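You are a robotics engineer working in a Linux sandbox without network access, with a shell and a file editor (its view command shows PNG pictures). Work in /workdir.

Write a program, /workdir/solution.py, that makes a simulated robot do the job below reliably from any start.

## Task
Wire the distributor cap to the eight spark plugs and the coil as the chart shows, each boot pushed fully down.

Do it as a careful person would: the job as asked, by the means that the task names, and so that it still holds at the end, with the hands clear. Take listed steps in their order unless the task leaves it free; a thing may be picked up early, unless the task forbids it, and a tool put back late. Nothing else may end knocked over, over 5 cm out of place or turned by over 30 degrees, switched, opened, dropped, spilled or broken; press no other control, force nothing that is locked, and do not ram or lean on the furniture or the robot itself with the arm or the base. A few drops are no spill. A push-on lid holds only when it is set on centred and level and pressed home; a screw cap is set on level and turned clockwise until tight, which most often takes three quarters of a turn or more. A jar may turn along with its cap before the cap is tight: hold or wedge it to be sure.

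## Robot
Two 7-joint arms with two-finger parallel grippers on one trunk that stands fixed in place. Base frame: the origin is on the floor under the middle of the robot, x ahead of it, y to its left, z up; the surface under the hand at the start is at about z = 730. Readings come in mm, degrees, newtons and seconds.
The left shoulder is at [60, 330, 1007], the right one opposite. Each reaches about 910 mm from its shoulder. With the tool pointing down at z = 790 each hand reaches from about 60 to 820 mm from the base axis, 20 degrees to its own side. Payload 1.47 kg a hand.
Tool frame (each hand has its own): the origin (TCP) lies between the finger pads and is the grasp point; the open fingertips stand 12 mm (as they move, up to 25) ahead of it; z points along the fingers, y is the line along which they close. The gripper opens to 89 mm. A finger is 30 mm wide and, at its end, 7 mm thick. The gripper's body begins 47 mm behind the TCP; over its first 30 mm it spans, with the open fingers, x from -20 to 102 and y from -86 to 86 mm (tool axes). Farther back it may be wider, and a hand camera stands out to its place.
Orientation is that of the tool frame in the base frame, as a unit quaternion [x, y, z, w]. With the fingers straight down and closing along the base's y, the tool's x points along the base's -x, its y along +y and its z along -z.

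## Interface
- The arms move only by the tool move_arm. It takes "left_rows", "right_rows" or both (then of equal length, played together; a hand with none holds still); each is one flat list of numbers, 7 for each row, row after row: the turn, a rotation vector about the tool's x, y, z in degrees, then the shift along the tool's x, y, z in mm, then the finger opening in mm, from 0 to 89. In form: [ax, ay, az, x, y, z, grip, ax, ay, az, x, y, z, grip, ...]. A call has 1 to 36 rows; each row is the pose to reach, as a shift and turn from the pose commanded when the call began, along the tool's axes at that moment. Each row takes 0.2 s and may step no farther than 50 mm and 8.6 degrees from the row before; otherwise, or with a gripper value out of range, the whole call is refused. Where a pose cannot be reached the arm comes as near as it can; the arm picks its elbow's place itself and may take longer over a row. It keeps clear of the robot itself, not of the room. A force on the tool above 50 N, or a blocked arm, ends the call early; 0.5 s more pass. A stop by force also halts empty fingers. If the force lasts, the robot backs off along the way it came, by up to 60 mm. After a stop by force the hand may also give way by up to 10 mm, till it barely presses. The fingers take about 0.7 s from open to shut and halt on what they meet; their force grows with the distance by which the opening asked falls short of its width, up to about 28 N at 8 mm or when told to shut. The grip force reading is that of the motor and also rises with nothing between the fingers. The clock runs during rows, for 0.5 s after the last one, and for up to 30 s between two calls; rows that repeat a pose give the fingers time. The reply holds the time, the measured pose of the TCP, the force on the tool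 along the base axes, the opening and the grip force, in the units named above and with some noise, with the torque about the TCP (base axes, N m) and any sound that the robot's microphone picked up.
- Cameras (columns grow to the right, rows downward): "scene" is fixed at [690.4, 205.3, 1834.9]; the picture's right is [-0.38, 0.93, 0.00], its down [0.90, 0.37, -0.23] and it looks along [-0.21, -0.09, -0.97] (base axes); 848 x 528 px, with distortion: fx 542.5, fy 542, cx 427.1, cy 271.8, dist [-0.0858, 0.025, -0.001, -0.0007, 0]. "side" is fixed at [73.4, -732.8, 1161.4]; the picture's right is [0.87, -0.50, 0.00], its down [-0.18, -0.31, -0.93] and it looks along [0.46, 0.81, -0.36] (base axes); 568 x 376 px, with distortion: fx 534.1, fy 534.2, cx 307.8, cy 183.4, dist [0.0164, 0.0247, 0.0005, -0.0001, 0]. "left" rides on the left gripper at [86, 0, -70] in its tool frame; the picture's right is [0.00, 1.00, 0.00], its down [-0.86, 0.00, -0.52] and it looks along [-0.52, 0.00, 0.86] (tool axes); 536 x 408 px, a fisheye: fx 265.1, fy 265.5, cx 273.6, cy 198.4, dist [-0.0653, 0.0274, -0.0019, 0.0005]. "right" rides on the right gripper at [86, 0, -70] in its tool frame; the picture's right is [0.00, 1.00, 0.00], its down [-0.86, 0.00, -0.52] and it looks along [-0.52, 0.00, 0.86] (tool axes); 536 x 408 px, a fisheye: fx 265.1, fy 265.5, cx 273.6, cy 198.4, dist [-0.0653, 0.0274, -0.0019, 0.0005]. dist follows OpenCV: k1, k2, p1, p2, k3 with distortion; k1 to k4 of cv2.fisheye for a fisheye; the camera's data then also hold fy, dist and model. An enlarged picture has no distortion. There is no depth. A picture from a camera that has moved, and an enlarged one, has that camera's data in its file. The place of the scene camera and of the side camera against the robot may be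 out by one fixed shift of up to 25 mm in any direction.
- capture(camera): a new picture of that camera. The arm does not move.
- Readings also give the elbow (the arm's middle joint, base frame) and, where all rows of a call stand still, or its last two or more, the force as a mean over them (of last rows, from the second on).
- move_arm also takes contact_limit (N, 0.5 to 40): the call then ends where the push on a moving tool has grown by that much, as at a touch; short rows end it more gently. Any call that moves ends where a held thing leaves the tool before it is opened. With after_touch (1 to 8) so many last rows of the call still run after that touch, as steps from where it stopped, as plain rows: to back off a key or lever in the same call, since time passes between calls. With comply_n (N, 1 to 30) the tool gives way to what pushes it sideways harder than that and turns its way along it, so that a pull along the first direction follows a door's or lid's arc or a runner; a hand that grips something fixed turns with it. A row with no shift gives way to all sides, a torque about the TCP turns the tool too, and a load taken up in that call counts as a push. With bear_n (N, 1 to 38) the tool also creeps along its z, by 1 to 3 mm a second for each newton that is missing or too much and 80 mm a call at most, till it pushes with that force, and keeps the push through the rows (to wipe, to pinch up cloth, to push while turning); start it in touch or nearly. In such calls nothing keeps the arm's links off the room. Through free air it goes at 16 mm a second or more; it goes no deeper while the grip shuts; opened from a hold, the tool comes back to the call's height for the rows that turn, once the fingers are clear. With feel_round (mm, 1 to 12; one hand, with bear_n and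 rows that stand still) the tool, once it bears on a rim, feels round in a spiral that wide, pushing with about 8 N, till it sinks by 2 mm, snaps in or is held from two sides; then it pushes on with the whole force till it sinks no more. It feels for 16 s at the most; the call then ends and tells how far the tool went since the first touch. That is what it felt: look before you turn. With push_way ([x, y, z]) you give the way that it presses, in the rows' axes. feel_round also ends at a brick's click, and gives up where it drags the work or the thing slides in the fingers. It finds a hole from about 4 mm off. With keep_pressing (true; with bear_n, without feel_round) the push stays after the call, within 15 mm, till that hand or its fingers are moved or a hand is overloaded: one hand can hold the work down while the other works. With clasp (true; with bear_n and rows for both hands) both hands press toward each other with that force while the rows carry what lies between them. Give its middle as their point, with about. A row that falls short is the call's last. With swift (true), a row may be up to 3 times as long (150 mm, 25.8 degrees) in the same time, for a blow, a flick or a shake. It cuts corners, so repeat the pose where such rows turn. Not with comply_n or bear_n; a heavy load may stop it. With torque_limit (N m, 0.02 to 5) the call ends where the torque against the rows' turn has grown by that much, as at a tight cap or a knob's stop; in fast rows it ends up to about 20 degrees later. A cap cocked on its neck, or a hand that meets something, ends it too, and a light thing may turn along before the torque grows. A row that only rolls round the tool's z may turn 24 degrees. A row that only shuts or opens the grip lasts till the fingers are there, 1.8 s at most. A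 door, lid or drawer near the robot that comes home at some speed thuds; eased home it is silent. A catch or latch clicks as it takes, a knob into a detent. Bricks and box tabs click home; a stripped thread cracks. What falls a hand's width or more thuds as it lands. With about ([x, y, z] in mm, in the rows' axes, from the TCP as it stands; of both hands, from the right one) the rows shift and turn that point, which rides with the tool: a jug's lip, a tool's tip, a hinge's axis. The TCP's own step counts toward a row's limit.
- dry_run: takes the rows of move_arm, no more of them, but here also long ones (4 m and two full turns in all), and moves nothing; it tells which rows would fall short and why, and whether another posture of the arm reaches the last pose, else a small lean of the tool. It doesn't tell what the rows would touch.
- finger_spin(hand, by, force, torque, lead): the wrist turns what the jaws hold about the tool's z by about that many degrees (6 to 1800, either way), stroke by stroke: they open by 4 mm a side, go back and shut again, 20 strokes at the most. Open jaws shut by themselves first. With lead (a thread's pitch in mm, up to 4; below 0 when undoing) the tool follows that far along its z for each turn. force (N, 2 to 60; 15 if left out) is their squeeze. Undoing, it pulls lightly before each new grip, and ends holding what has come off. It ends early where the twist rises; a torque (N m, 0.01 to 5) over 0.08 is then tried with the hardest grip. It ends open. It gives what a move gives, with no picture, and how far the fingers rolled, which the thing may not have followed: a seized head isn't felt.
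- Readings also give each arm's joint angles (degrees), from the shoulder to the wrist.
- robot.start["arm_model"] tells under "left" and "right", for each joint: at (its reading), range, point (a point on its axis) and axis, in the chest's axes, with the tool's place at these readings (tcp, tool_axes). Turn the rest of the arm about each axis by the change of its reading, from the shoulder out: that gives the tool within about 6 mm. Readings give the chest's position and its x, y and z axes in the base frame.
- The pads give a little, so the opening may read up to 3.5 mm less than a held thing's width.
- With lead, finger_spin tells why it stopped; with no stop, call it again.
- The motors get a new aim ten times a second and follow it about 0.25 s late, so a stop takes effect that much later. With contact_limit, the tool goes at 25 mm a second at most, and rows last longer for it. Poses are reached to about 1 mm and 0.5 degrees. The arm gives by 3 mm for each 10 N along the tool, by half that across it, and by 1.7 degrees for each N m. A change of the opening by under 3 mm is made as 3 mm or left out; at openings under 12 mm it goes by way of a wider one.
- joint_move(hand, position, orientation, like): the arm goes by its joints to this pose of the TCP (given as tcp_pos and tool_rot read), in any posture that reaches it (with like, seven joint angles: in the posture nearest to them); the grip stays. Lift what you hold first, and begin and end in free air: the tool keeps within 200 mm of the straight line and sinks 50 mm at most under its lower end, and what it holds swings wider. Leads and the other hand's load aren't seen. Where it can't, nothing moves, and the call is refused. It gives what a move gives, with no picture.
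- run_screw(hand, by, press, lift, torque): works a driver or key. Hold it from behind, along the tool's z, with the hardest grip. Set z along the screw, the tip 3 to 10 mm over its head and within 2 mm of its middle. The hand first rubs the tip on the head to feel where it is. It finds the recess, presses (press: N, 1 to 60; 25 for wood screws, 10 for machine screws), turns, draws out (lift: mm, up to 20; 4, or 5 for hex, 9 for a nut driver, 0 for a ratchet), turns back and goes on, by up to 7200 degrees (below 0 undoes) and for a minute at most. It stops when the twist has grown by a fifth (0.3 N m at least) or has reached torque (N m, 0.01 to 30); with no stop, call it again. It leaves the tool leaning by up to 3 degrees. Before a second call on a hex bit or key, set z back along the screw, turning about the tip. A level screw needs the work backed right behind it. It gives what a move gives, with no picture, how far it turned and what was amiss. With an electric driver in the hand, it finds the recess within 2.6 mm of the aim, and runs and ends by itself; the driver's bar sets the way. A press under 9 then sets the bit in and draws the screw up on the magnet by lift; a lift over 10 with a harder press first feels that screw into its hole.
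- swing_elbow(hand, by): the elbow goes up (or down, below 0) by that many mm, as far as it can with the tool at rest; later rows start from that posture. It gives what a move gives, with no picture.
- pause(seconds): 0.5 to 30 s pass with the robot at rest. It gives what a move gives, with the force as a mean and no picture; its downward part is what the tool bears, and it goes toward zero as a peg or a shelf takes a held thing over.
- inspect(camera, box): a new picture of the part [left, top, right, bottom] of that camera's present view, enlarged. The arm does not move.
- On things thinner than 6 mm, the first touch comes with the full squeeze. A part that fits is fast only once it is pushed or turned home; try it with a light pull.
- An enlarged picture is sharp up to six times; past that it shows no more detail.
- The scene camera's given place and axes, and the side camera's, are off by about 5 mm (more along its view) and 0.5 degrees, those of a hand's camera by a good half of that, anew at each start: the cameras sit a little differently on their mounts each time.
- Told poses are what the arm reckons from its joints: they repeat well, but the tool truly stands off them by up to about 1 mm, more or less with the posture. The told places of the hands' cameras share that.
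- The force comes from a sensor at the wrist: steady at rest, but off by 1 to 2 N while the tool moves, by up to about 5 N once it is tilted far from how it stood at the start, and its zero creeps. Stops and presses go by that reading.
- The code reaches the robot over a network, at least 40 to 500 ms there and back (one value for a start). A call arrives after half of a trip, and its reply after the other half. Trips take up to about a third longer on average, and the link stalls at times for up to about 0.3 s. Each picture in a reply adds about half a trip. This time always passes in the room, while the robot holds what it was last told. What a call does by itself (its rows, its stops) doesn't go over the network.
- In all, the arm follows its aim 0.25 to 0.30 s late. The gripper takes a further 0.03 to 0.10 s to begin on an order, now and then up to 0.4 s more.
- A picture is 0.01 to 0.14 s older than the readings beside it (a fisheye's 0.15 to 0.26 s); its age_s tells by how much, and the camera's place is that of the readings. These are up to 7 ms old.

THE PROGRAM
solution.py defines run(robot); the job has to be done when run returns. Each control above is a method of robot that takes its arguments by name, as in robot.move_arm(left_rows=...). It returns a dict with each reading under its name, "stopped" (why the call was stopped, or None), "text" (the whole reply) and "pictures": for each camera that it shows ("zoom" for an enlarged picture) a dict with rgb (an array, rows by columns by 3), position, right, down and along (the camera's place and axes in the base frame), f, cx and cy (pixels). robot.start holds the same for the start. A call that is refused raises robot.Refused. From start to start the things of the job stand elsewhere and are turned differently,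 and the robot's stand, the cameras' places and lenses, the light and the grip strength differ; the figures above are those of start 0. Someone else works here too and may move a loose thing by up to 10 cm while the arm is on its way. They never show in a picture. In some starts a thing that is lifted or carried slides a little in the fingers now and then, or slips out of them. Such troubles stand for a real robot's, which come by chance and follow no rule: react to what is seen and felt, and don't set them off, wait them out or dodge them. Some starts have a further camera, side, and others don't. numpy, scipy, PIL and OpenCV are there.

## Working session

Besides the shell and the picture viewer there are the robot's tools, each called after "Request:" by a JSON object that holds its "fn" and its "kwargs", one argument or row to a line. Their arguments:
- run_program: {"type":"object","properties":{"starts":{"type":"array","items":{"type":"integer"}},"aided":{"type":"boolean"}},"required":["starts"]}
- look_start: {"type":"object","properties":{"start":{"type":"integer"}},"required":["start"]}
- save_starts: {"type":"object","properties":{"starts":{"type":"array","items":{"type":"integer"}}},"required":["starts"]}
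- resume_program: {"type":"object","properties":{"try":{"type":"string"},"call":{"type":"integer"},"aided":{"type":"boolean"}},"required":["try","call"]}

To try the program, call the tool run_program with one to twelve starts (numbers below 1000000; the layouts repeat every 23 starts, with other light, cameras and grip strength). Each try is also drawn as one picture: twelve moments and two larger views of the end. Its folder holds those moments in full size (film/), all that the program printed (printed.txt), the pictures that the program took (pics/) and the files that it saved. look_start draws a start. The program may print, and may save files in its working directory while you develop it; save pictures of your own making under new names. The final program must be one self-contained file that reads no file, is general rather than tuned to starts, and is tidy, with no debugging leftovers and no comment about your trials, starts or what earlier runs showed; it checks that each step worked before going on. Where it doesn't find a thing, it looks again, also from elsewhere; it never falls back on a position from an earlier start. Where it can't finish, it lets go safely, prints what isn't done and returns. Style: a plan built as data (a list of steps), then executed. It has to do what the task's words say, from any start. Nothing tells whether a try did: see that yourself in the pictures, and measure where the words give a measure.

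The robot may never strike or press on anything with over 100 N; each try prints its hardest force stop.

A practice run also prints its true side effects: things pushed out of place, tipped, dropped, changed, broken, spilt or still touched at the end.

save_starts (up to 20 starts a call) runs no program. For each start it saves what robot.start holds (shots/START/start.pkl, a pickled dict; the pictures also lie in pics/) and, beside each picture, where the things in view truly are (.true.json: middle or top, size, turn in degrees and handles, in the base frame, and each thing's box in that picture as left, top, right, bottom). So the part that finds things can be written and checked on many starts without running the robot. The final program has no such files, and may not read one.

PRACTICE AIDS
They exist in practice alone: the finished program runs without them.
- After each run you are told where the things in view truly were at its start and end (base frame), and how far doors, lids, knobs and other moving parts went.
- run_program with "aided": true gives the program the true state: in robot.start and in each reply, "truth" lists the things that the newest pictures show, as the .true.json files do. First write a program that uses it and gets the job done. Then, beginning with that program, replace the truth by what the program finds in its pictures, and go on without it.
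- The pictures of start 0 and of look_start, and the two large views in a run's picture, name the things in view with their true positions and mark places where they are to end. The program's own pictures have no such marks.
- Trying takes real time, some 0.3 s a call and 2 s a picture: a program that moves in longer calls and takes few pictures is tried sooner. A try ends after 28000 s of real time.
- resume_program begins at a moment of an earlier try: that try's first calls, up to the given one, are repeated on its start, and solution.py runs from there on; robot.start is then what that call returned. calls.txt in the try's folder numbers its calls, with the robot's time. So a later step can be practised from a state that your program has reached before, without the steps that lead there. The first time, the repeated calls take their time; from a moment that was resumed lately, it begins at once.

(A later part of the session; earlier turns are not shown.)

```bash
cd /workdir; cat src/p5_arms.py
```

```text
# ---------------------------------------------------------------- arms

ELBOW_SEEDS = [(20, 0, 0, 100, 0, 80), (5, -20, 0, 130, 0, 40), (40, -10, -10, 110, 0, 60), (-10, 20, 20, 100, -30, 70),
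               (50, -10, -50, 110, -40, 70), (0, 20, -10, 90, 50, 70), (40, 20, -60, 100, 0, 80), (-30, 20, 40, 100, 20, 60)]
REST_POSTURE = (20, -28, -28, 121, -13, 84, -4)
NOTHING = np.zeros((0, 4))
TABLE_HEIGHT = 730.0
WIDE_OPEN = 89.0


class Chain:
    """The seven joints of one arm; angles in degrees."""

    def __init__(self, start, hand):
        model = start["arm_model"][hand]
        chest = Pose(vec(*start["chest position"]), np.array(start["chest axes"], float).T)
        self.zero = vec(*model["at"])
        self.low, self.high = np.array(model["range"], float).T
        self.points = chest.out(model["point"])
        self.axes = unit(np.array(model["axis"]) @ chest.R.T)
        self.tool = Pose(chest.out(model["tcp"]), Rotation.from_matrix(chest.R @ np.array(model["tool_axes"]).T).as_matrix())

    def place(self, joints):
        """The tool's pose, and a point and the axis of each joint."""
        turns = Rotation.from_rotvec(self.axes * (joints - self.zero)[:, None], degrees=True).as_matrix()
        R, shift = np.eye(3), np.zeros(3)
        points, axes = np.empty((7, 3)), np.empty((7, 3))
        for i in range(7):
            points[i], axes[i] = R @ self.points[i] + shift, R @ self.axes[i]
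            R = R @ turns[i]
            shift = points[i] - R @ self.points[i]
        return Pose(shift, R).then(self.tool), points, axes

    def solve(self, goal, joints, tries=12):
        """The joints that reach the pose with the least change, or None."""
        for _ in range(tries):
            tool, points, axes = self.place(joints)
            error = np.append((goal.p - tool.p) / 300, np.radians(turn_vector(goal.R @ tool.R.T)))
            if length(error) < 2e-3:
                return joints
            slopes = np.vstack([np.cross(axes, tool.p - points).T / 300, axes.T])
            step = slopes.T @ np.linalg.solve(slopes @ slopes.T + 1e-3 * np.eye(6), error * min(1, 0.3 / length(error)))
            joints = np.clip(joints + np.degrees(step), self.low, self.high)
        return None

    def follow(self, joints, poses):
        """The postures on the way through these poses, or None where the arm cannot follow."""
        postures = []
        for pose in poses:
            before, joints = joints, self.solve(pose, joints)
            if joints is None or abs(joints - before).max() > 30:
                return None
            postures.append(joints)
        return postures

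    def margin(self, postures):
        """Degrees left to the nearest joint limit, a stretched elbow or a folded wrist."""
        q = np.reshape(postures, (-1, 7))
        return min((q - self.low).min(), (self.high - q).min(), q[:, 3].min() - 20, 145 - q[:, 5].max())


def fingertip(opening):
    return np.sqrt(55 ** 2 - (opening / 2 - 9) ** 2) - 30


def gripper_boxes(opening):
    """The gripper as boxes in the tool's frame, each a low and a high corner; the fingers come first."""
    half, tip = opening / 2, fingertip(opening)
    fingers = [((-15, half, tip - 40), (15, half + 7, tip)), ((-8, half, tip - 50), (8, half + 14, tip - 9)),
               ((-14, half, -55), (14, half + 25, tip - 42)), ((-9, half, -80), (9, 52 + 0.4 * opening, tip - 56))]
    mirrored = [((low[0], -high[1], low[2]), (high[0], -low[1], high[2])) for low, high in fingers]
    body = [((-26, -50, -75), (26, 50, -47)), ((-36, -50, -150), (36, 50, -75)), ((-57, -19, -145), (-30, 19, -84)),
            ((76, -20, -107), (109, 20, -68)), ((36, -15, -150), (80, 15, -92))]
    return np.array(fingers + mirrored + body, float)


def box_gaps(boxes, points):
    """The distance of each point from the nearest box, below zero inside."""
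    beyond = np.maximum(boxes[:, None, 0] - points, points - boxes[:, None, 1])
    return (length(np.maximum(beyond, 0)) + np.minimum(beyond.max(-1), 0)).min(0)


def lowest(tool, boxes):
    """The height of the lowest corner of the boxes."""
    return tool.p[2] + (boxes * tool.R[2]).min(1).sum(1).min()


def link_balls(tool, points, axes):
    """The forearm and the wrist."""
    bend = points[4] + axes[4] * min(250.0, (points[3] - points[4]) @ axes[4])
    return np.vstack([rod(points[3], bend, 62, 50), rod(bend, points[4], 58, 50),
                      rod(points[4], tool.out((0, 0, -240)), 55, 40), rod(tool.out((0, 0, -240)), tool.out((0, 0, -180)), 45, 30)])


def gap_to(things, tool, boxes, links=None):
    """The least distance from a gripper, and from its arm's links, to a cloud of balls."""
    near = things[length(things[:, :3] - tool.out((0, 0, -60))) < 200 + things[:, 3]]
    gap = (box_gaps(boxes, tool.into(near[:, :3])) - near[:, 3]).min() if len(near) else 60.0
    if links is not None:
        gap = min(gap, (cdist(links[:, :3], things[:, :3]) - links[:, 3:] - things[:, 3]).min())
    return min(gap, 60.0)


def steps(start, goal, count=None):
    count = count or step_count(start, goal)
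    return [start.toward(goal, (i + 1) / count) for i in range(count)]


def step_count(start, goal, mm=40.0, degrees=7.5):
    shift, angle = start.gap(goal)
    return int(max(1, np.ceil(shift / mm), np.ceil(angle / degrees)))


def path_through(poses):
    return [poses[0]] + [pose for start, goal in zip(poses, poses[1:]) for pose in steps(start, goal)]


@dataclass
class Route:
    """Poses for one arm. At the later ones the other arm will have moved on; others, if given, stand in for it."""
    poses: list
    later: list = ()
    opening: float = None
    others: np.ndarray = None
    margin: float = 0.0


class Arm:
    """One arm: its readings, what it was last told, its camera, what it holds, and the bench as it finds it."""

    def __init__(self, start, hand):
        self.hand = hand
        self.side = 1 if hand == "left" else -1
        self.chain = Chain(start, hand)
        self.read(start)
        self.aim = self.pose
        self.opening = min(self.width, WIDE_OPEN)
        self.lens = View(start["pictures"][hand])
        self.mount = self.pose.inverse().then(self.lens.pose)
        self.mount_error = Pose(np.zeros(3), np.eye(3))
        self.gains = np.ones(3, np.float32)
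        self.held = None
        self.bench = Pose(TABLE_HEIGHT * UP, np.eye(3))
        self.map(balls(grid(np.arange(300, 900, 60), np.arange(-420, 480, 60), [60]), 50.0), NOTHING)

    def read(self, reply):
        own = {key[len(self.hand) + 1:]: value for key, value in reply.items() if key.startswith(self.hand)}
        self.pose = Pose(vec(*own["tcp_pos"]), Rotation.from_quat(own["tool_rot"]).as_matrix())
        self.joints = vec(*own["joint angles"])
        self.force = vec(*own.get("mean force", own["wrist_force"]))
        self.width = own["gripper_width"]

    def map(self, things, cables):
        """Takes note of what stands on the table, given as balls in the bench's frame."""
        self.things, self.cables = (np.column_stack([self.bench.out(part[:, :3]), part[:, 3]]) for part in (things, cables))

    @property
    def table(self):
        return self.bench.p[2]

    @property
    def height(self):
        return self.pose.p[2] - self.table

    def facing(self, yaw, tilt):
        """An attitude against the bench, with the yaw mirrored for the right arm."""
        return self.bench.R @ attitude(self.side * yaw, tilt)

    def viewpoint(self, target, R, distance, off_axis):
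        """The tool pose whose camera has the target at that distance, that many degrees toward the fingers from z."""
        return Pose(target - R @ (self.mount.p + distance * turn((0, 1, 0), -off_axis) @ UP), R)

    def shape(self, joints=None, opening=None):
        """The whole arm as a cloud of balls."""
        tool, points, axes = self.chain.place(self.joints if joints is None else joints)
        skin = np.vstack([shell(*box, 30) for box in gripper_boxes(opening or self.width)])
        return np.vstack([balls(tool.out(skin), 12.0), link_balls(tool, points, axes) + (0, 0, 0, 8), rod(points[1], points[3], 73, 50)])

    def detours(self, goal):
        """Postures to go through where the direct way to the goal is not free."""
        random = np.random.default_rng(0)
        middle = (self.joints + goal) / 2
        return [np.clip(middle + random.normal(size=7) * spread, self.chain.low + 8, self.chain.high - 8) for spread in range(10, 40)]

    def check_hold(self):
        """Notes whether what was held has slipped away, or left only its cable in the fingers; tells whether it has."""
        if not self.held or self.width > self.held.kind.radius:
            return False
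        self.held = Boot(CORD, self.held.mouth, self.held.axis) if self.width > CORD.radius else None
        return True


class Rig:
    """The robot's two arms, moved clear of the bench and of each other."""

    def __init__(self, robot):
        self.robot = robot
        self.left, self.right = self.arms = [Arm(robot.start, hand) for hand in ("left", "right")]
        self.stands = np.vstack([rod(arm.chain.points[1] - 280 * UP, arm.chain.points[1], 73, 50) for arm in self.arms])
        self.heard = ""

    def other(self, arm):
        return self.right if arm is self.left else self.left

    def read(self, reply, pressing=False):
        """Takes in a reply; returns why the call was stopped, or None."""
        self.heard = " ".join(line for line in reply["text"].splitlines() if line.startswith("heard"))
        for arm in self.arms:
            arm.read(reply)
            if reply["stopped"] or not pressing:
                arm.aim = arm.pose
        slipped = [arm.hand for arm in self.arms if arm.check_hold()]
        if slipped:
            raise Trouble(f"the lead has slipped in the {' and the '.join(slipped)} hand")
        return reply["stopped"]

    def wait(self, seconds):
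        self.read(self.robot.pause(seconds=seconds))

    # ------------------------------------------------------------ planning

    def gap(self, arm, postures, opening=None, others=None):
        """The least distance from the arm in these postures to the table, the bench and the other arm or other things."""
        boxes = gripper_boxes(opening or arm.width)
        things = np.vstack([arm.things, self.stands, self.other(arm).shape() if others is None else others])
        least = 60.0
        for joints in postures:
            tool, points, axes = arm.chain.place(joints)
            links = link_balls(tool, points, axes)
            least = min(least, gap_to(things, tool, boxes, links), lowest(tool, boxes) - arm.table,
                        (links[:, 2] - links[:, 3]).min() - arm.table)
        return least

    def crowd(self, arm):
        """The other arm and the cables."""
        return np.vstack([self.other(arm).shape(), arm.cables])

    def is_free(self, arm, postures, wanted):
        """Whether the way keeps the wanted gap, cables included, or at least the gap that it has at its ends."""
        others = self.crowd(arm)
        gaps = [self.gap(arm, part, None, others) for part in (postures, [postures[0], postures[-1]])]
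        return gaps[0] > min(wanted, gaps[1] - 1)

    def ease(self, arm, joints, route):
        """How freely the arm goes from a posture along a route, up to 30; below zero, it cannot."""
        soon = path_through(route.poses)
        postures = arm.chain.follow(joints, soon + path_through([soon[-1], *route.later]))
        if postures is None:
            return -100.0
        margin = arm.chain.margin(postures) - 3
        if margin < 0:
            return margin
        gap = min(self.gap(arm, postures[:len(soon)], route.opening, route.others),
                  self.gap(arm, postures[len(soon):], route.opening, NOTHING)) - route.margin
        return gap - 1 if gap < -1 else min(margin, 22) + min(gap + 1, 8)

    def postures(self, arm, route):
        """Postures at a route's first pose from which the arm can follow it, each with its ease, best first."""
        found = []
        for seed in ELBOW_SEEDS:
            guesses = [vec(*seed, wrist) for wrist in (-130, -45, 45, 130)]
            guess = min(guesses, key=lambda joints: arm.chain.place(joints)[0].gap(route.poses[0])[1])
            joints = arm.chain.solve(route.poses[0], guess, 40)
            if joints is not None and all(abs(joints - other).max() > 8 for _, other in found):
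                found.append((self.ease(arm, joints, route), joints))
        return sorted((item for item in found if item[0] >= 0), key=lambda item: -item[0])

    # ------------------------------------------------------------ moving

    def play(self, paths, pressing=False, **options):
        """Plays equally long lists of poses, one for each arm given; returns why it was stopped, or None."""
        for first in range(0, len(next(iter(paths.values()))), 36):
            rows = {}
            for arm, path in paths.items():
                part = path[first:first + 36]
                rows[f"{arm.hand}_rows"] = [float(value) for pose in part for value in (
                    *turn_vector(arm.aim.R.T @ pose.R), *arm.aim.into(pose.p), arm.opening)]
                arm.aim = part[-1]
            stopped = self.read(self.robot.move_arm(**rows, **options), pressing)
            if stopped:
                return stopped
        return None

    def move(self, goals, speed=1.0):
        """Moves each arm given straight to its goal, starting and ending gently so that a held lead does not swing."""
        for _ in range(2):
            count = max(step_count(arm.aim, goal, 30 * speed, 5.3 * speed) for arm, goal in goals.items())
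            if count > 2 and any(arm.held for arm in goals):
                count = max(count, 10)
            shares = (1 - np.cos(np.pi * np.arange(1, count + 1) / count)) / 2
            stopped = self.play({arm: [arm.aim.toward(goal, share) for share in shares] for arm, goal in goals.items()})
            short = [arm for arm, goal in goals.items() if stopped or max(arm.pose.gap(goal)) > 6]
            if not short:
                return
            if stopped or any(length(arm.force) > 10 for arm in short):
                break
        raise Trouble(f"the {short[0].hand} arm did not arrive: {stopped or 'it fell short'}")

    def try_move(self, arm, goal, speed=1.0):
        """Moves straight to the goal if the arm can do so without nearing anything; tells whether it did."""
        way = arm.chain.follow(arm.joints, steps(arm.pose, goal))
        if not way or self.gap(arm, way) < min(self.gap(arm, [arm.joints]), 10) - 1:
            return False
        self.move({arm: goal}, speed)
        return True

    def swing_to(self, arm, *postures):
        """Goes by the joints through these postures if the way is high and free; tells whether it did."""
        postures = [arm.joints, *postures]
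        goals = [arm.chain.place(joints)[0] for joints in postures]
        way = np.vstack([np.linspace(a, b, int(abs(b - a).max() / 6) + 2) for a, b in zip(postures, postures[1:])])
        if min(goal.p[2] for goal in goals) < arm.table + 150 or not self.is_free(arm, way, 15) or self.gap(arm, way) < 10:
            return False
        for goal, joints in zip(goals[1:], postures[1:]):
            try:
                stopped = self.read(self.robot.joint_move(
                    hand=arm.hand, position=goal.p.tolist(), orientation=Rotation.from_matrix(goal.R).as_quat().tolist(),
                    like=joints.tolist()))
            except self.robot.Refused:
                return False
            if stopped:
                raise Trouble(f"the {arm.hand} arm did not arrive: {stopped}")
        return True

    def try_travel(self, arm, route, detour=False):
        """Takes the arm to a route's first pose, in a posture from which it can follow it; tells whether it did."""
        goal = route.poses[0]
        way = arm.chain.follow(arm.joints, steps(arm.pose, goal))
        straight = -1
        if way and arm.chain.margin(way) > min(3, arm.chain.margin(arm.joints) - 1) and self.is_free(arm, [arm.joints, *way], 6):
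            straight = self.ease(arm, way[-1], route)
        if straight < (10 if arm.held else 20):
            for ease, joints in self.postures(arm, route):
                if straight < 0 or ease > straight + 6:
                    if self.swing_to(arm, joints) or (detour and any(self.swing_to(arm, via, joints) for via in arm.detours(joints))):
                        straight = 0
                        break
        if straight >= 0 and max(arm.pose.gap(goal)) > 3:
            self.move({arm: goal})
        return straight >= 0

    def travel(self, arm, routes):
        """Takes the arm to the start of the first route that it can follow, and returns that route."""
        reachable = []
        for route in routes:
            if self.try_travel(arm, route):
                return route
            if self.postures(arm, route):
                reachable.append(route)
                if len(reachable) == 3:
                    break
        for _ in range(2 if reachable else 0):
            self.rise(arm)
            for detour, route in product((False, True), reachable):
                if self.try_travel(arm, route, detour):
                    return route
        raise Trouble(f"the {arm.hand} arm finds no free way")

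    def rise(self, arm):
        """Takes the hand higher and back or toward its own side, if it can."""
        back, aside = -square_to(arm.pose.R[:, 2], UP), vec(0, arm.side, 0)
        for up, out in product((130, 80, 40), (60 * back + 40 * aside, 80 * aside, 60 * back, 0 * back, 60 * heading(0))):
            if self.try_move(arm, arm.pose.moved(up * UP + out)):
                return

    def rest(self, arm):
        """Takes the arm high up beside the bench, with its elbow out."""
        goal = Pose(vec(400, 430 * arm.side, 1080), attitude(180, 0))
        joints = arm.chain.solve(goal, vec(*REST_POSTURE), 40)
        if abs(arm.joints - joints).max() > 10 and not self.swing_to(arm, joints):
            self.travel(arm, [Route([goal.moved(shift)]) for shift in (0 * UP, 60 * UP, vec(-50, 50 * arm.side, 60))])
            self.swing_to(arm, joints)

    def feel(self, arm, shift, pace, force=3.0):
        """Shifts the hand by that many mm a row until it touches something; tells whether it did."""
        path = steps(arm.aim, arm.aim.moved(shift), int(length(shift) / pace) + 1)
        return self.play({arm: path}, contact_limit=force) is not None

    # ------------------------------------------------------------ gripping

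    def grip(self, arm, opening):
        if opening != arm.opening:
            arm.opening = opening
            self.play({arm: [arm.aim]})

    def close_on(self, arm, boot):
        """Shuts the fingers on a boot, which centres it between them, and checks its width."""
        self.grip(arm, 0)
        width, radius = arm.width, boot.kind.radius
        if not radius < width < 2 * radius + 2:
            self.let_go(arm, 2 * radius + 10)
            raise Trouble(f"the {arm.hand} fingers closed to {width:.0f} mm")
        held = boot.into(arm.pose)
        arm.held = Boot(boot.kind, held.mouth * (1, 0, 1), unit(held.axis * (1, 0, 1)))

    def release(self, arm, opening):
        arm.held = None
        self.grip(arm, opening)

    def let_go(self, arm, opening):
        """Opens the fingers and draws them back."""
        self.release(arm, opening)
        self.move({arm: arm.pose.backed(70)}, 0.6)

    # ------------------------------------------------------------ looking

    def look(self, arm, target, radius, aspect=1.0):
        """An enlarged picture from a hand's camera of what lies within that radius of the target."""
        camera = arm.pose.then(arm.mount)
        middle = arm.lens.pixels(target, camera)
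        half = vec(aspect, 1) * max(40, arm.lens.focal[0] * np.arctan2(radius, length(target - camera.p)))
        low, high = np.maximum(middle - half, 0), np.minimum(middle + half, arm.lens.size)
        if np.any(high - low < 50) or angle_between(target - camera.p, camera.R[:, 2]) > 58:
            raise Trouble(f"the {arm.hand} camera looks the wrong way")
        view = View(self.robot.inspect(camera=arm.hand, box=[int(v) for v in (*low, *high)])["pictures"]["zoom"])
        view.rgb *= arm.gains
        view.pose = view.pose.then(arm.mount_error)
        for hand in self.arms:
            boxes = gripper_boxes(hand.width)
            for low, high in boxes[:-2] if hand is arm else boxes:
                view.hide(hand.pose.out(shell(low - 0.8, high + 0.8, 30)))
        return view

    def view(self, arm, target, R, distance, radius, aspect=1.0, off_axis=22.0):
        """Takes the camera to a view of the target in that attitude, or as near to it as can be, and looks."""
        toward_shoulder = unit(np.cross(target - arm.chain.points[1], UP))
        sight = R @ turn((0, 1, 0), -off_axis) @ UP
        changes = sorted(product((0, 12, 25, 38), (0, 35, 70), (0, 25, -25, 60, -60, 180)), key=lambda c: 4 * c[0] + c[1] + abs(c[2]))
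        poses = [arm.viewpoint(target, turn(toward_shoulder, lean) @ turn(sight, roll) @ R, distance + farther, off_axis)
                 for lean, farther, roll in changes]
        others = self.crowd(arm)
        self.travel(arm, [Route([pose], opening=WIDE_OPEN, others=others, margin=5) for pose in poses])
        self.grip(arm, WIDE_OPEN)
        return self.look(arm, target, radius, aspect)
```

```bash
cd /workdir; sed -n 1,380p src/p6_job.py
```

```text
# ---------------------------------------------------------------- leads and how they are held


@dataclass(frozen=True)
class Hold:
    """How a boot sits in the fingers; see grasp_pose. The first of the leans and of the places is the best."""
    leans: tuple
    places: tuple
    depth: float
    camera: int


PLUG_HOLD = Hold((15, 5, 25), (28, 21, 35, 16), 6, 1)
COIL_HOLD = Hold((35, 28), (16,), 6, 1)
TOWER_HOLD = Hold((55,), (12,), -2, -1)
CORD_HOLD = Hold((0,), (20,), 4, 1)
MOST_FAULTS = 4


def grasp_pose(boot, toward, lean, from_mouth, depth, camera):
    """The tool pose that takes a boot from the side.

    The fingers come along toward, leaning back to the cable's side by lean. The middle of their tips ends
    from_mouth along the boot and depth past its axis. camera is 1 for the cable's side and -1 for the other.
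    """
    toward = square_to(toward, boot.axis)
    cos, sin, _ = heading(lean)
    z, x = toward * cos + boot.axis * sin, camera * (toward * sin - boot.axis * cos)
    return Pose(boot.point(from_mouth) + depth * toward - fingertip(18) * z, np.column_stack([x, np.cross(z, x), z]))


def placing_pose(held, mouth, toward, axis=-UP):
    """The tool pose that has the held boot's mouth at a place, with the fingers coming along toward."""
    def frame(along, across):
        across = square_to(across, along)
        return np.column_stack([along, across, np.cross(along, across)])

    R = frame(axis, toward) @ frame(held.axis, UP).T
    return Pose(mouth - R @ held.mouth, R)


@dataclass
class End:
    """One end of a lead: its post, the arm that fits it, and from which bearing the fingers best come."""
    post: Post
    arm: Arm
    hold: Hold
    bearing: float
    way: np.ndarray = None  # the direction in which the fingers do come to the post
    along: float = 0.0      # how far along the lead from this end they hold it
    faults: int = 0         # what has gone wrong since they took it
    home: bool = False      # the boot is fast on its post
    left: bool = False      # and the hand has let go of it

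    def grasp(self, boot, change=0):
        """The pose that takes this end's boot where it hangs."""
        hold, toward = self.hold, self.arm.bench.R @ heading(self.bearing + change)
        return grasp_pose(boot, toward, hold.leans[0], hold.places[0], hold.depth, hold.camera)

    @property
    def held(self):
        """How the boot sits in the hand, or will sit once it is taken."""
        upright = Boot(self.post.kind, np.zeros(3), -UP)
        return self.arm.held or upright.into(self.grasp(upright))

    @property
    def awry(self):
        """Whether the hand holds this end in a way that is no good for fitting it."""
        return self.held.kind is CORD or self.faults >= MOST_FAULTS

    @property
    def height(self):
        """How high the boot's mouth is over the post's tip."""
        return self.held.out(self.arm.pose).mouth[2] - self.arm.table - self.post.top

    def over(self, height, back=0.0):
        """The pose with the boot's mouth that high over the post's tip and that far short of it."""
        return placing_pose(self.held, self.arm.bench.out(self.post.at(self.post.top + height)) - back * self.way, self.way)

    def seated(self):
        return self.over(self.post.seat - self.post.top)

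    def way_down(self):
        clear = self.seated().backed(70)
        return [self.over(125, 40), self.over(20, 30), self.over(12), self.seated(), clear, clear.moved(70 * UP)]


@dataclass
class Lead:
    """The outer end goes to a plug or the coil, the inner one to the cap."""
    cable: str
    outer: End
    inner: End
    caught: tuple = None  # the end that was taken second, and where both hands were then

    @property
    def ends(self):
        return self.outer, self.inner

    @property
    def length(self):
        return 270 if self.cable == "red" else 170

    @property
    def done(self):
        return self.outer.left and self.inner.left


@dataclass
class Grasp:
    """A way to take a lying lead by a boot or a piece of its cable, that far along from the outer end."""
    cost: float
    boot: Boot
    along: float
    route: Route


def cube(middle, half, spacing=4.0):
    return middle + grid(*[np.arange(-h, h + 0.1, spacing) for h in np.broadcast_to(half, 3)]).reshape(-1, 3)


def lies_under(course, other):
    """Whether another cable crosses over this one."""
    rises = (other[:, 2] - course[:, 2:])[cdist(course[:, :2], other[:, :2]) < 8]
    return len(rises) > 0 and rises.mean() > 2


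def clutter_round(views, boot):
    """Balls where other cables and boots lie round this boot."""
    places = cube(boot.middle - 0.4 * boot.kind.radius * UP, (45, 45, 0), 3)
    filled = np.min([view.at(np.max(list(view.layers.values()), 0), places) for view in views], 0) > 0.6
    own = cdist(places, boot.point(np.arange(0, boot.kind.length + 20, 4))).min(1) < boot.kind.radius + 2
    return balls(places[filled & ~own], 1.0)


def grasps_on(arm, hold, boot, views, cost=0.0, along=0.0):
    """The best ways to take a lying boot that keep clear of the table and the bench."""
    clutter = np.vstack([clutter_round(views, boot), arm.cables])
    things = arm.things[length(arm.things[:, :3] - boot.middle) < 260]
    found = []
    for roll, lean, place, spare in product((0, 10, -10, 20, -20, 35, -35, 50, -50), hold.leans, hold.places, (16, 8)):
        opening = 2 * boot.kind.radius + spare
        boxes = gripper_boxes(opening)
        toward = turn(boot.axis, roll) @ square_to(-UP, boot.axis)
        for depth in np.arange(hold.depth, boot.kind.radius / 3 - 15 * heading(lean)[1], -1) if toward[2] < -0.3 else ():
            pose = grasp_pose(boot, toward, lean, place, depth, hold.camera)
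            if lowest(pose, boxes) > arm.table + 0.15 * boot.kind.radius and gap_to(things, pose, boxes) > 1:
                faults = (abs(roll) + abs(lean - hold.leans[0]), abs(place - hold.places[0]), 16 - spare, hold.depth - depth,
                          np.clip(2 - gap_to(clutter, pose, boxes), 0, 6))
                route = Route([pose.backed(100), pose], opening=opening)
                found.append(Grasp(cost + vec(0.2, 0.35, 0.25, 0.5, 2) @ faults, boot, along, route))
                break
    return sorted(found, key=lambda grasp: grasp.cost)[:12]


# ---------------------------------------------------------------- the job

BENCH_SEARCH = [(470, 30), (470, 200), (470, -140), (620, 30), (340, 30)]
CALIBRATION_VIEWS = [(180, -5, 200), (90, -70, 250), (90, -31, 200), (30, -5, 200), (20, 30, 300)]
FIRST_LOOK = {"red": (-60, 280), "yellow": (20, 420)}
LEAD_SEARCH = [(90, 250), (-100, 60), (-60, 430), (120, 400), (-60, 220), (60, 40), (-60, -180), (-40, -360)]
HANG_SPOTS = [(-115, 30), (-115, 70), (-115, -10), (-90, 30), (-140, 30), (-60, 30), (-90, 90), (-90, -40)]
LANES = [(-100, 310, 0), (-100, 370, 0), (-100, 250, 0), (-110, 520, -90), (-130, 220, 50), (-110, 200, 90)]
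ENTRY_SHIFTS = [(0, 0), (-2.5, 0), (2.5, 0), (0, 2.5), (0, -2.5), (-5, 0), (5, 0), (-3.5, 3), (3.5, 3), (-3.5, -3), (3.5, -3)]
PUSH_LIMITS = (27, 39, 39, 39)
MOST_STEPS, MOST_TROUBLES = 40, 10


class Job:
    def __init__(self, robot):
        self.rig = Rig(robot)
        self.posts = bench_posts(22.5)
        self.leads = {}
        self.missed = []
        self.troubles = 0

    def attempt(self, step, *arguments):
        """Does a step; tells whether it worked."""
        try:
            step(*arguments)
            return True
        except (Trouble, self.rig.robot.Refused, ValueError) as trouble:
            print(f"{step.__name__}: {trouble}")
            self.troubles += 1
            return False

    def varied(self, options):
        """The options, beginning with another one after each trouble."""
        first = self.troubles % len(options)
        return [*options[first:], *options[:first]]

    def park(self, *arms):
        for arm in arms or sorted(self.rig.arms, key=lambda arm: -arm.height):
            self.rig.rest(arm)

    # ------------------------------------------------------------ getting to know the bench

    def fitted(self):
        return [end.post for lead in self.leads.values() for end in lead.ends if end.left]

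    def map_bench(self):
        boots = [boot_shape(Boot(post.kind, post.at(post.seat), -UP)) for post in self.fitted()]
        arches = [arch_shape(lead.inner.post, lead.outer.post, lead.length) for lead in self.leads.values() if lead.done]
        things = np.vstack([bench_shape(self.posts), *boots])
        for arm in self.rig.arms:
            arm.map(things, np.vstack([NOTHING, *arches]))

    def wide_view(self, arm, target, distance, radius):
        """A view from high up, by which the camera's colours are set."""
        view = self.rig.view(arm, target, attitude(180, self.varied((-22, -14, -30))[0]), distance, radius, 1.3)
        gains = table_gains(view)
        arm.gains, view.rgb = arm.gains * gains, view.rgb * gains
        return view

    def find_bench(self):
        for x, y in self.varied(BENCH_SEARCH):
            arm = self.rig.left if y > 0 else self.rig.right
            self.park(self.rig.other(arm))
            target = vec(x, y, arm.table)
            bench = rough_bench(self.wide_view(arm, target, 440, 210), target + BRASS_HEIGHT * UP)
            if bench:
                self.rig.left.bench = self.rig.right.bench = bench
                return self.map_bench()
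        raise Trouble("the distributor cap was not found")

    def calibrate(self, hand):
        """Measures where this arm finds the bench, how its camera sits, and which tower is number 1."""
        rig, arm = self.rig, getattr(self.rig, hand)
        self.park(rig.other(arm))
        arm.mount_error = Pose(np.zeros(3), np.eye(3))
        cap, target = arm.bench.out([BRASS[8], BRASS[8] + (20, 0, 0)])
        self.wide_view(arm, cap, 340, 260)
        views = [rig.look(arm, cap, 140)]
        for yaw, tilt, distance in CALIBRATION_VIEWS:
            views.append(rig.view(arm, target, arm.facing(yaw + self.varied((0, 15, -15))[0], tilt), distance, 110, off_axis=31))
        arm.bench, arm.mount_error = adjust_bench(views, arm.bench)
        views[0].pose = views[0].pose.then(arm.mount_error)
        self.posts = bench_posts(first_tower(views[0], arm.bench))
        self.map_bench()

    # ------------------------------------------------------------ taking a lead off the table

    def survey(self, arm, x, y):
        """Two pictures of the table round a spot on the arm's side, and the places that they show."""
        middle = vec(x, arm.side * y, 10)
        attitudes = [turn(arm.bench.R[:, 0], -arm.side * roll) @ arm.facing(180, -10) for roll in (24, -6)]
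        views = [self.rig.view(arm, arm.bench.out(middle), R, 370, 165, 1.35, 19) for R in attitudes]
        return views, arm.bench.out(cube(middle + 46 * UP, (160, 200, 48)))

    def loose_boots(self, arm, views, places, kind, cable):
        """The loose boots of one kind, each with the course of its cable."""
        fitted = [arm.bench.out(post.at(post.top)) for post in self.fitted()]
        found = []
        for boot in find_boots(views, kind, cable, places, most=14):
            boot = fit_boot(views, boot)
            course = trace(views, boot, cable, arm.table)
            known = (any(length(boot.middle - other.middle) < 15 for other, _ in found)
                     or any(length((boot.middle - tip)[:2]) < 14 for tip in fitted))
            if boot.score > 0.45 and len(course) > 5 and boot.middle[2] > arm.table + 3 and not known:
                found.append((boot, course))
        return found

    def boot_grasps(self, lead, views, loose):
        """Ways to take leads by the outer boot; those that lie on top, or on the bench, cost least."""
        arm = lead.outer.arm
        for boot, course in loose:
            x, y, _ = arm.bench.into(boot.middle)
            buried = sum(lies_under(course, other) for _, other in loose)
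            misses = sum(length(boot.middle - place) < 20 for place in self.missed)
            cost = 10 * buried + 15 * misses - 10 * (course[:, 2].max() > arm.table + 40) - 5 * boot.score - 0.01 * abs(y) + 0.02 * x
            if misses < 2:
                yield from grasps_on(arm, lead.outer.hold, boot, views, cost)

    def cable_grasps(self, lead, views, loose):
        """Ways to take leads by the cable; those near the outer boot cost least."""
        arm = lead.outer.arm
        for boot, course in loose:
            for i in range(2, len(course) - 1, 2):
                axis, along = unit(course[i - 1] - course[i + 1]), 10 * i
                if boot.kind is not lead.outer.post.kind:
                    axis, along = -axis, lead.length - along
                middle = np.append(course[i, :2], max(course[i, 2], arm.table + CORD.radius))
                misses = sum(length(middle - place) < 30 for place in self.missed)
                buried = sum(lies_under(course, other) for _, other in loose)
                if middle[2] < arm.table + 80:
                    piece = Boot(CORD, middle + CORD.length / 2 * axis, axis)
                    yield from grasps_on(arm, CORD_HOLD, piece, views, along / 30 + 10 * buried + 15 * misses, along + 50)

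    def best_grasp(self, lead, views, places):
        """How best to take one of the leads in view: by its outer boot, or else by its cable. None if there is no way."""
        arm = lead.outer.arm
        for kind in dict.fromkeys(end.post.kind for end in lead.ends):
            loose = self.loose_boots(arm, views, places, kind, lead.cable)
            for ways in (self.boot_grasps, self.cable_grasps) if kind is lead.outer.post.kind else (self.cable_grasps,):
                for grasp in sorted(ways(lead, views, loose), key=lambda grasp: grasp.cost)[:40]:
                    if self.rig.postures(arm, grasp.route):
                        return grasp
        return None

    def pick(self, lead):
        """Finds a loose lead and takes it."""
        arm = lead.outer.arm
        self.park()
        for spot in [FIRST_LOOK[lead.cable], *LEAD_SEARCH]:
            try:
                views, places = self.survey(arm, *spot)
            except Trouble:
                continue
            grasp = self.best_grasp(lead, views, places)
            if grasp:
                self.missed.append(grasp.boot.middle)
                (self.take_cable if grasp.boot.kind is CORD else self.take_boot)(lead, grasp)
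                self.missed.pop()
                lead.outer.along, lead.outer.faults = grasp.along, 0
                return self.rig.move({arm: arm.pose.backed(100)})
        raise Trouble(f"no {lead.cable} lead lies within reach")

    def look_closely(self, arm, grasp, cable):
        """The boot as two near pictures show it, and those pictures."""
        boot, R = grasp.boot, grasp.route.poses[-1].R
        views = [self.rig.view(arm, boot.middle, turn(boot.axis, roll) @ R, 215, 50, off_axis=24) for roll in (22, -22)]
        axes = directions(600)
        near = find_boots(views, boot.kind, cable, cube(boot.point(boot.kind.length), 20, 2.5), axes[axes @ boot.axis > 0.7])
        near = [fit_boot(views, found) for found in [boot, *near[:2]] if length(found.middle - boot.middle) < 20]
        boot = max(near, key=lambda found: found.score)
        if boot.score < 0.35:
            raise Trouble("the boot is no longer where it was seen")
        resting = arm.table + boot.kind.radius
        if abs(boot.middle[2] - resting) < 4.5 and abs(boot.axis[2]) < 0.15:
            boot = at_height(views, boot, resting)
        return boot, views

    def approach(self, arm, grasps):
        """Brings the open fingers near to the best grasp that the arm can make, and returns its pose."""
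        arm.opening = 40
        route = self.rig.travel(arm, [grasp.route for grasp in grasps])
        arm.opening = route.opening
        self.rig.move({arm: route.poses[-1].backed(35)})
        return route.poses[-1]

    def close_in(self, arm, pose, boot, beyond=0.0):
        """Feels the last of the way to a grasp, or as far beyond it as there is room, and shuts the fingers."""
        self.rig.feel(arm, pose.backed(-beyond).p - arm.pose.p, 4, 5)
        if arm.pose.into(pose.p)[2] > 4:
            raise Trouble(f"the {arm.hand} fingers met something on their way")
        self.rig.close_on(arm, boot)

    def take_boot(self, lead, grasp):
        arm = lead.outer.arm
        boot, views = self.look_closely(arm, grasp, lead.cable)
        pose = self.approach(arm, grasps_on(arm, lead.outer.hold, boot, views))
        near = [self.rig.look(arm, boot.middle, 45)]
        seen = at_height(near, fit_boot(near, boot), boot.middle[2])
        shift = seen.middle - boot.middle
        if seen.score < 0.35 or length(shift) > 6:
            raise Trouble("the boot has moved")
        self.close_in(arm, pose.moved(shift), boot.moved(shift))

    def take_cable(self, lead, grasp):
        arm = lead.outer.arm
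        self.close_in(arm, self.approach(arm, [grasp]), grasp.boot, beyond=3)

    def lift(self, arm):
        """Raises what the hand holds straight up, as far as the arm can, till it hangs free."""
        for height in (400, 340, 280, 220):
            if height < arm.height + 20 or self.rig.try_move(arm, arm.pose.moved((height - arm.height) * UP), 0.7):
                return

    def lay_down(self, lead, end):
        """Lays the lead out beside the bench, in a lane that begins with its outer boot."""
        rig, arm = self.rig, end.arm
        sign = -1 if end is lead.outer else 1
        ahead, behind = end.along, lead.length + 80 - end.along
        rest = ahead if end is lead.outer else behind
        stations = [(rest - 0.6 * sign * (behind - ahead), max(ahead, behind) + 20), (rest, min(ahead, behind) + 30), (rest, 30)]

        def routes():
            for side, (x, y, bearing) in product(dict.fromkeys((lead.outer.arm.side, arm.side)), LANES):
                start, way = arm.bench.out((x, side * y, 0)), arm.bench.R @ heading(side * bearing)
```

```bash
cd /workdir; sed -n 381,720p src/p6_job.py
```

```text
                yield Route([placing_pose(arm.held, start + s * way + z * UP, -UP, sign * way) for s, z in stations])

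        self.park(rig.other(arm))
        self.lift(arm)
        for pose in rig.travel(arm, routes()).poses[1:]:
            rig.move({arm: pose}, 0.6)
        rig.feel(arm, (arm.held.kind.radius - 28) * UP, 4, 5)
        rig.let_go(arm, 2 * arm.held.kind.radius + 16)

    # ------------------------------------------------------------ getting both ends in hand

    def choose_way(self, end, others):
        """Sets the direction from which the hand comes to its post; returns the arm's shape there."""
        rig, arm, post = self.rig, end.arm, end.post
        opening = 2 * post.kind.radius + 3
        boxes = gripper_boxes(opening)
        near = np.vstack([arm.things, arm.cables[arm.cables[:, 2] < arm.table + 160]])
        near = near[length(near[:, :2] - arm.bench.out(post.at(0))[:2]) > 12]
        choices = []
        for change in range(-50, 51, 10):
            end.way = arm.bench.R @ heading(end.bearing + change)
            poses = end.way_down()
            for ease, joints in rig.postures(arm, Route(poses, opening=opening, others=NOTHING))[:1]:
                room = 2 * min(gap_to(near, poses[3], boxes), 3) + min(gap_to(others, poses[2], boxes), 5)
                choices.append((ease / 2 + room - abs(change) / 8, end.way, arm.chain.follow(joints, path_through(poses[:4]))[-1]))
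        if not choices:
            raise Trouble(f"the {arm.hand} arm cannot get at {post.name}")
        _, end.way, joints = max(choices, key=lambda choice: choice[0])
        return arm.shape(joints, opening)

    def catching_routes(self, end, boot, others=None):
        grasps = [end.grasp(boot, change * end.arm.side) for change in (0, -15, 15, -30, -45)]
        return [Route([grasp.backed(70), grasp], end.way_down(), 2 * boot.kind.radius, others) for grasp in grasps]

    def hang(self, lead, end, free):
        """Holds the lead by one end so that the free one hangs in front of the bench; returns how that should hang."""
        rig, arm = self.rig, end.arm
        inward = -arm.side * arm.bench.R[:, 1]
        axis = -UP * heading(40)[0] - inward * heading(40)[1]
        sag = 97 * inward - (lead.length - 70) * UP

        def holding(x, y):
            neck = arm.bench.out((x, arm.side * y, 260)) - sag
            return placing_pose(arm.held, neck + arm.held.kind.length * axis, arm.bench.R @ heading(end.bearing), axis)

        def hanging(pose):
            return Boot(free.post.kind, arm.held.out(pose).point(arm.held.kind.length) + sag - free.post.kind.length * UP, -UP)

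        def routes():
            for x, y in np.roll(HANG_SPOTS, -end.faults, 0):
                pose = holding(x, y - 0.6 * arm.side * arm.bench.out((x, 0, 0))[1])
                route = Route([pose], end.way_down(), 2 * end.post.kind.radius)
                for _, joints in rig.postures(arm, route)[:1]:
                    if any(rig.postures(free.arm, way) for way in self.catching_routes(free, hanging(pose), arm.shape(joints))):
                        yield route

        if arm.height < 200 and arm.side * arm.bench.into(arm.pose.p)[1] > 180:
            rig.travel(arm, [Route([holding(x, y)]) for x, y in product((-115, -60, -170, 0), (220, 170, 120))])
        elif arm.height < 300:
            self.lift(arm)
        rig.travel(arm, routes())
        return hanging(arm.pose)

    def watch(self, lead, end, boot):
        """The hanging boot as the camera of the arm that is to take it finds it, and whether it hangs still."""
        rig, arm = self.rig, end.arm

        def views_of(yaws, distance, radius):
            return [rig.view(arm, boot.middle, turn(UP, yaw * arm.side) @ end.grasp(boot).R, distance, radius) for yaw in yaws]

        views, axes = views_of((-35, 5), 250, 85), directions(400)
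        found = find_boots(views, boot.kind, lead.cable, cube(boot.point(boot.kind.length), 60), axes[axes[:, 2] < -0.6])
        if not found:
            return Boot(boot.kind, boot.mouth, boot.axis), False
        boot = fit_boot(views, found[0])
        views = views_of((12, -28), 200, 40)
        again = rig.look(arm, boot.middle, 40)
        boot = fit_boot(views, boot)
        before, after = (again.pixels(fit_boot([view], boot).middle) for view in (views[-1], again))
        return boot, boot.score > 0.62 and length(after - before) < 1.2 * again.scale(boot.middle)

    def settle(self, arm, boot):
        """Stills a swaying lead by resting its free boot on the table for a moment."""
        rig, raised = self.rig, arm.pose
        if rig.try_move(arm, raised.moved((arm.table - 12 - boot.mouth[2]) * UP), 0.5):
            rig.wait(2)
            rig.move({arm: raised}, 0.25)
        else:
            rig.wait(30)

    def check_grip(self, lead, end, allowed):
        """Corrects by a picture where the boot sits in the hand; more than the allowed correction is a trouble."""
        arm = end.arm
        boot = arm.held.out(arm.pose)
        shift = neck_shift(self.rig.look(arm, boot.middle, 45), boot, lead.cable)
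        arm.held = arm.held.moved(shift * arm.held.axis)
        if abs(shift) > allowed:
            end.faults = MOST_FAULTS
            raise Trouble(f"the boot for {end.post.name} sits {abs(shift):.0f} mm off in the fingers")

    def catch(self, lead, holding, end):
        """Lets the free end of a lead hang from one hand, and takes it with the other."""
        rig, arm = self.rig, end.arm
        self.park(arm)
        self.choose_way(lead.outer, self.choose_way(lead.inner, NOTHING))
        boot = self.hang(lead, holding, end)
        arm.cables = np.vstack([arm.cables, rod(boot.mouth, boot.mouth + 180 * UP, 20, 20)])
        boot, still = self.watch(lead, end, boot)
        if not still:
            self.park(arm)
            self.settle(holding.arm, boot)
            boot, _ = self.watch(lead, end, boot)
        if boot.score < 0.4:
            raise Trouble("the hanging boot does not show clearly")
        arm.opening = 50
        rig.move({arm: rig.travel(arm, self.catching_routes(end, boot)).poses[-1]}, 0.6)
        rig.close_on(arm, boot)
        lead.caught = end, {hand: hand.pose for hand in rig.arms}
        end.along = 0
        self.check_grip(lead, end, 3)
        holding.faults = end.faults = 0

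    def carry(self, lead, height, back):
        self.rig.move({end.arm: end.over(height, back) for end in lead.ends})

    def undo_catch(self, lead):
        """Goes back to where the second end was taken, and lets it hang again."""
        end, poses = lead.caught
        if end.arm.height < 200:
            self.carry(lead, 125, 40)
        self.rig.move(poses)
        self.rig.let_go(end.arm, 50)

    # ------------------------------------------------------------ fitting a lead

    def centre(self, arm, direction):
        """Feels for the inside of the boot's mouth both ways and goes to the middle; tells whether both sides were felt."""
        middle, walls = arm.pose, []
        for sign in (1, -1):
            if self.rig.feel(arm, direction * (10 * sign + (middle.p - arm.pose.p) @ direction), 0.8):
                walls.append((arm.pose.p - middle.p) @ direction)
        self.rig.move({arm: middle.moved(np.mean(walls) * direction) if len(walls) == 2 else middle})
        return len(walls) == 2

    def enter(self, end):
        """Lowers the boot over the post's tip and centres it there by feel; returns what the force reads when it is free."""
        rig, arm, start = self.rig, end.arm, end.over(3)
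        along = square_to(start.R[:, 2], UP)
        across = np.cross(UP, along)
        inside = 7.0 if end.post.kind is GREY else 4.2
        for u, v in ENTRY_SHIFTS:
            rig.move({arm: start.moved(u * along + v * across)})
            zero = arm.force
            touched = rig.feel(arm, -(3 + inside) * UP, 1.5)
            entered = not touched or end.height < -2.8
            if touched:
                rig.move({arm: arm.pose.moved((1.5 if entered else 4) * UP)})
            if entered:
                break
        else:
            raise Trouble(f"the boot does not go over the tip of {end.post.name}")
        for _ in range(3):
            if self.centre(arm, along) and self.centre(arm, across):
                return zero
            if rig.feel(arm, -3 * UP, 1.0):
                rig.move({arm: arm.pose.moved(1.5 * UP)})
        raise Trouble(f"the tip of {end.post.name} is not felt in the boot")

    def push(self, end, zero, limit):
        """Pushes the boot straight down, giving way sideways; tells whether it snapped home and is pressed fully down."""
        rig, arm = self.rig, end.arm
        upright, aim, force = arm.pose.R, arm.aim, arm.force - zero
        for _ in range(22):
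            shift = 0.3 * force * (1, 1, 0) - (4 if force[2] < 30 else 2.5) * UP
            aim = Pose(aim.p + shift, turn(turn_vector(upright @ arm.pose.R.T), 0.5) @ aim.R)
            stopped = rig.play({arm: [aim]}, pressing=True)
            end.home = end.home or "snap" in rig.heard
            force = arm.force - zero
            if stopped or length(force) > 42 or force[2] > (24 if end.home else limit):
                break
        rig.play({arm: [Pose(arm.pose.p, upright)]})
        return end.home and 20 < force[2] < 33

    def regrip(self, lead, end):
        """Lets the boot right itself on its post, and takes it again where it belongs in the fingers."""
        rig, arm = self.rig, end.arm
        self.check_grip(lead, end, np.inf)
        boot = arm.held.out(arm.pose).moved(max(0, end.post.seat - end.post.top - end.height) * UP)
        too_low = end.hold.places[0] - (boot.mouth - arm.pose.out(fingertip(18) * UP)) @ boot.axis
        rig.release(arm, 2 * boot.kind.radius + 5)
        rig.move({arm: arm.pose.moved(max(0, too_low) * UP)})
        rig.close_on(arm, boot)

    def draw_off(self, end):
        """Pulls the held boot up off its post. If the fingers slide off it instead, it counts as fast."""
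        end.home, end.left = True, False
        self.rig.move({end.arm: end.arm.pose.moved(55 * UP)}, 0.2)
        end.home = False

    def fit(self, lead, end):
        end.faults += 1
        self.check_grip(lead, end, 9)
        self.rig.move({end.arm: end.over(12)})
        zero = self.enter(end)
        for limit in PUSH_LIMITS:
            if self.push(end, zero, limit):
                return
            self.regrip(lead, end)
        if not end.home:
            self.draw_off(end)
            raise Trouble(f"the boot does not snap home on {end.post.name}")

    def fit_inner(self, lead):
        self.carry(lead, 125, 40)
        self.carry(lead, 20, 30)
        self.fit(lead, lead.inner)

    def leave(self, end):
        self.rig.let_go(end.arm, 2 * end.post.kind.radius + 7)
        end.left = True
        self.map_bench()
        self.rig.rise(end.arm)

    def pull_off(self, end):
        """Takes a fitted boot off its post again."""
        rig, arm = self.rig, end.arm
        seated, opening = end.seated(), 2 * end.post.kind.radius + 7
        rig.grip(arm, opening)
        rig.travel(arm, [Route([seated.backed(70), seated, seated.moved(55 * UP)], opening=opening, others=NOTHING)])
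        rig.move({arm: seated}, 0.4)
        rig.close_on(arm, end.held.out(seated))
        end.faults = 0
        self.draw_off(end)

    # ------------------------------------------------------------ one lead from first to last

    def next_step(self, lead):
        """What to do with a lead, from what the hands hold and which ends are on their posts."""
        outer, inner = lead.ends
        held = [end for end in lead.ends if end.arm.held]
        awry = any(end.awry for end in held)
        for end in lead.ends:
            if end.home and not end.left:
                return self.leave, end
        if inner.home:
            return (self.fit, lead, outer) if held and not awry else (self.pull_off, inner)
        if len(held) == 2:
            return (self.undo_catch, lead) if awry else (self.fit_inner, lead)
        if held:
            return (self.lay_down, lead, held[0]) if awry else (self.catch, lead, held[0], inner if held[0] is outer else outer)
        return self.pick, lead

    def retreat(self, lead):
        """After a trouble, takes the hands that are low away from the posts and the table."""
        for end in lead.ends:
            arm = end.arm
            end.faults += bool(arm.held)
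            if arm.height < 150 and not (arm.held and end.home):
                if not arm.held:
                    self.rig.grip(arm, max(arm.opening, 2 * end.post.kind.radius + 7))
                self.rig.try_move(arm, arm.pose.moved(45 * UP) if arm.held else arm.pose.backed(70), 0.5)

    def set_down(self, arm):
        """Lowers the hand as far as there is room and lets go."""
        try:
            for drop in range(440, 0, -40):
                if self.rig.try_move(arm, arm.pose.moved(-drop * UP), 0.6):
                    break
        finally:
            self.rig.let_go(arm, 40)

    def give_up(self, lead):
        """Gets a lead that could not be fitted out of the hands without dropping it."""
        if all(end.arm.held for end in lead.ends) and not lead.inner.home:
            self.attempt(self.undo_catch, lead)
        for end in lead.ends:
            if end.arm.held and not lead.inner.home:
                self.attempt(self.lay_down, lead, end)
            if end.arm.held:
                self.attempt(self.set_down, end.arm)

    def lead_between(self, cable, outer, inner):
        arm = self.rig.left if outer.y > 0 else self.rig.right
        return Lead(cable, End(outer, arm, PLUG_HOLD if outer.kind is GREY else COIL_HOLD, -90 * arm.side),
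                    End(inner, self.rig.other(arm), TOWER_HOLD, 0))

    def wire(self, cable, outer, inner):
        """Fits a lead between two posts, unless it is fitted already."""
        lead = self.leads.setdefault(outer, self.lead_between(cable, self.posts[outer], self.posts[inner]))
        most_troubles = self.troubles + MOST_TROUBLES
        for _ in range(MOST_STEPS):
            if lead.done or self.troubles >= most_troubles:
                break
            self.map_bench()
            if not self.attempt(*self.next_step(lead)):
                self.attempt(self.retreat, lead)
        self.give_up(lead)


# ---------------------------------------------------------------- the plan

SETUP = [
    (Job.park,),
    (Job.find_bench,),
    (Job.calibrate, "left"),
    (Job.calibrate, "right"),
]
# Far towers come first, so that no fitted lead is in the hands' way.
WIRING = [
    (Job.wire, "red", "plug 6", "tower 6"),
    (Job.wire, "red", "plug 3", "tower 3"),
    (Job.wire, "yellow", "coil", "centre"),
    (Job.wire, "red", "plug 5", "tower 5"),
    (Job.wire, "red", "plug 4", "tower 4"),
    (Job.wire, "red", "plug 7", "tower 7"),
    (Job.wire, "red", "plug 8", "tower 8"),
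    (Job.wire, "red", "plug 1", "tower 1"),
    (Job.wire, "red", "plug 2", "tower 2"),
]
# The second round takes up any lead that the first had to leave.
PLAN = SETUP + WIRING + WIRING + [(Job.park,)]


def run(robot):
    job = Job(robot)
    for action, *arguments in PLAN:
        if not any(job.attempt(action, job, *arguments) for _ in range(3)):
            break
    wired = {outer for outer, lead in job.leads.items() if lead.done}
    missing = [f"{inner} to {outer}" for _, _, outer, inner in WIRING if outer not in wired]
    print("Not done: " + ", ".join(missing) if missing else "All nine leads are fitted.")
```

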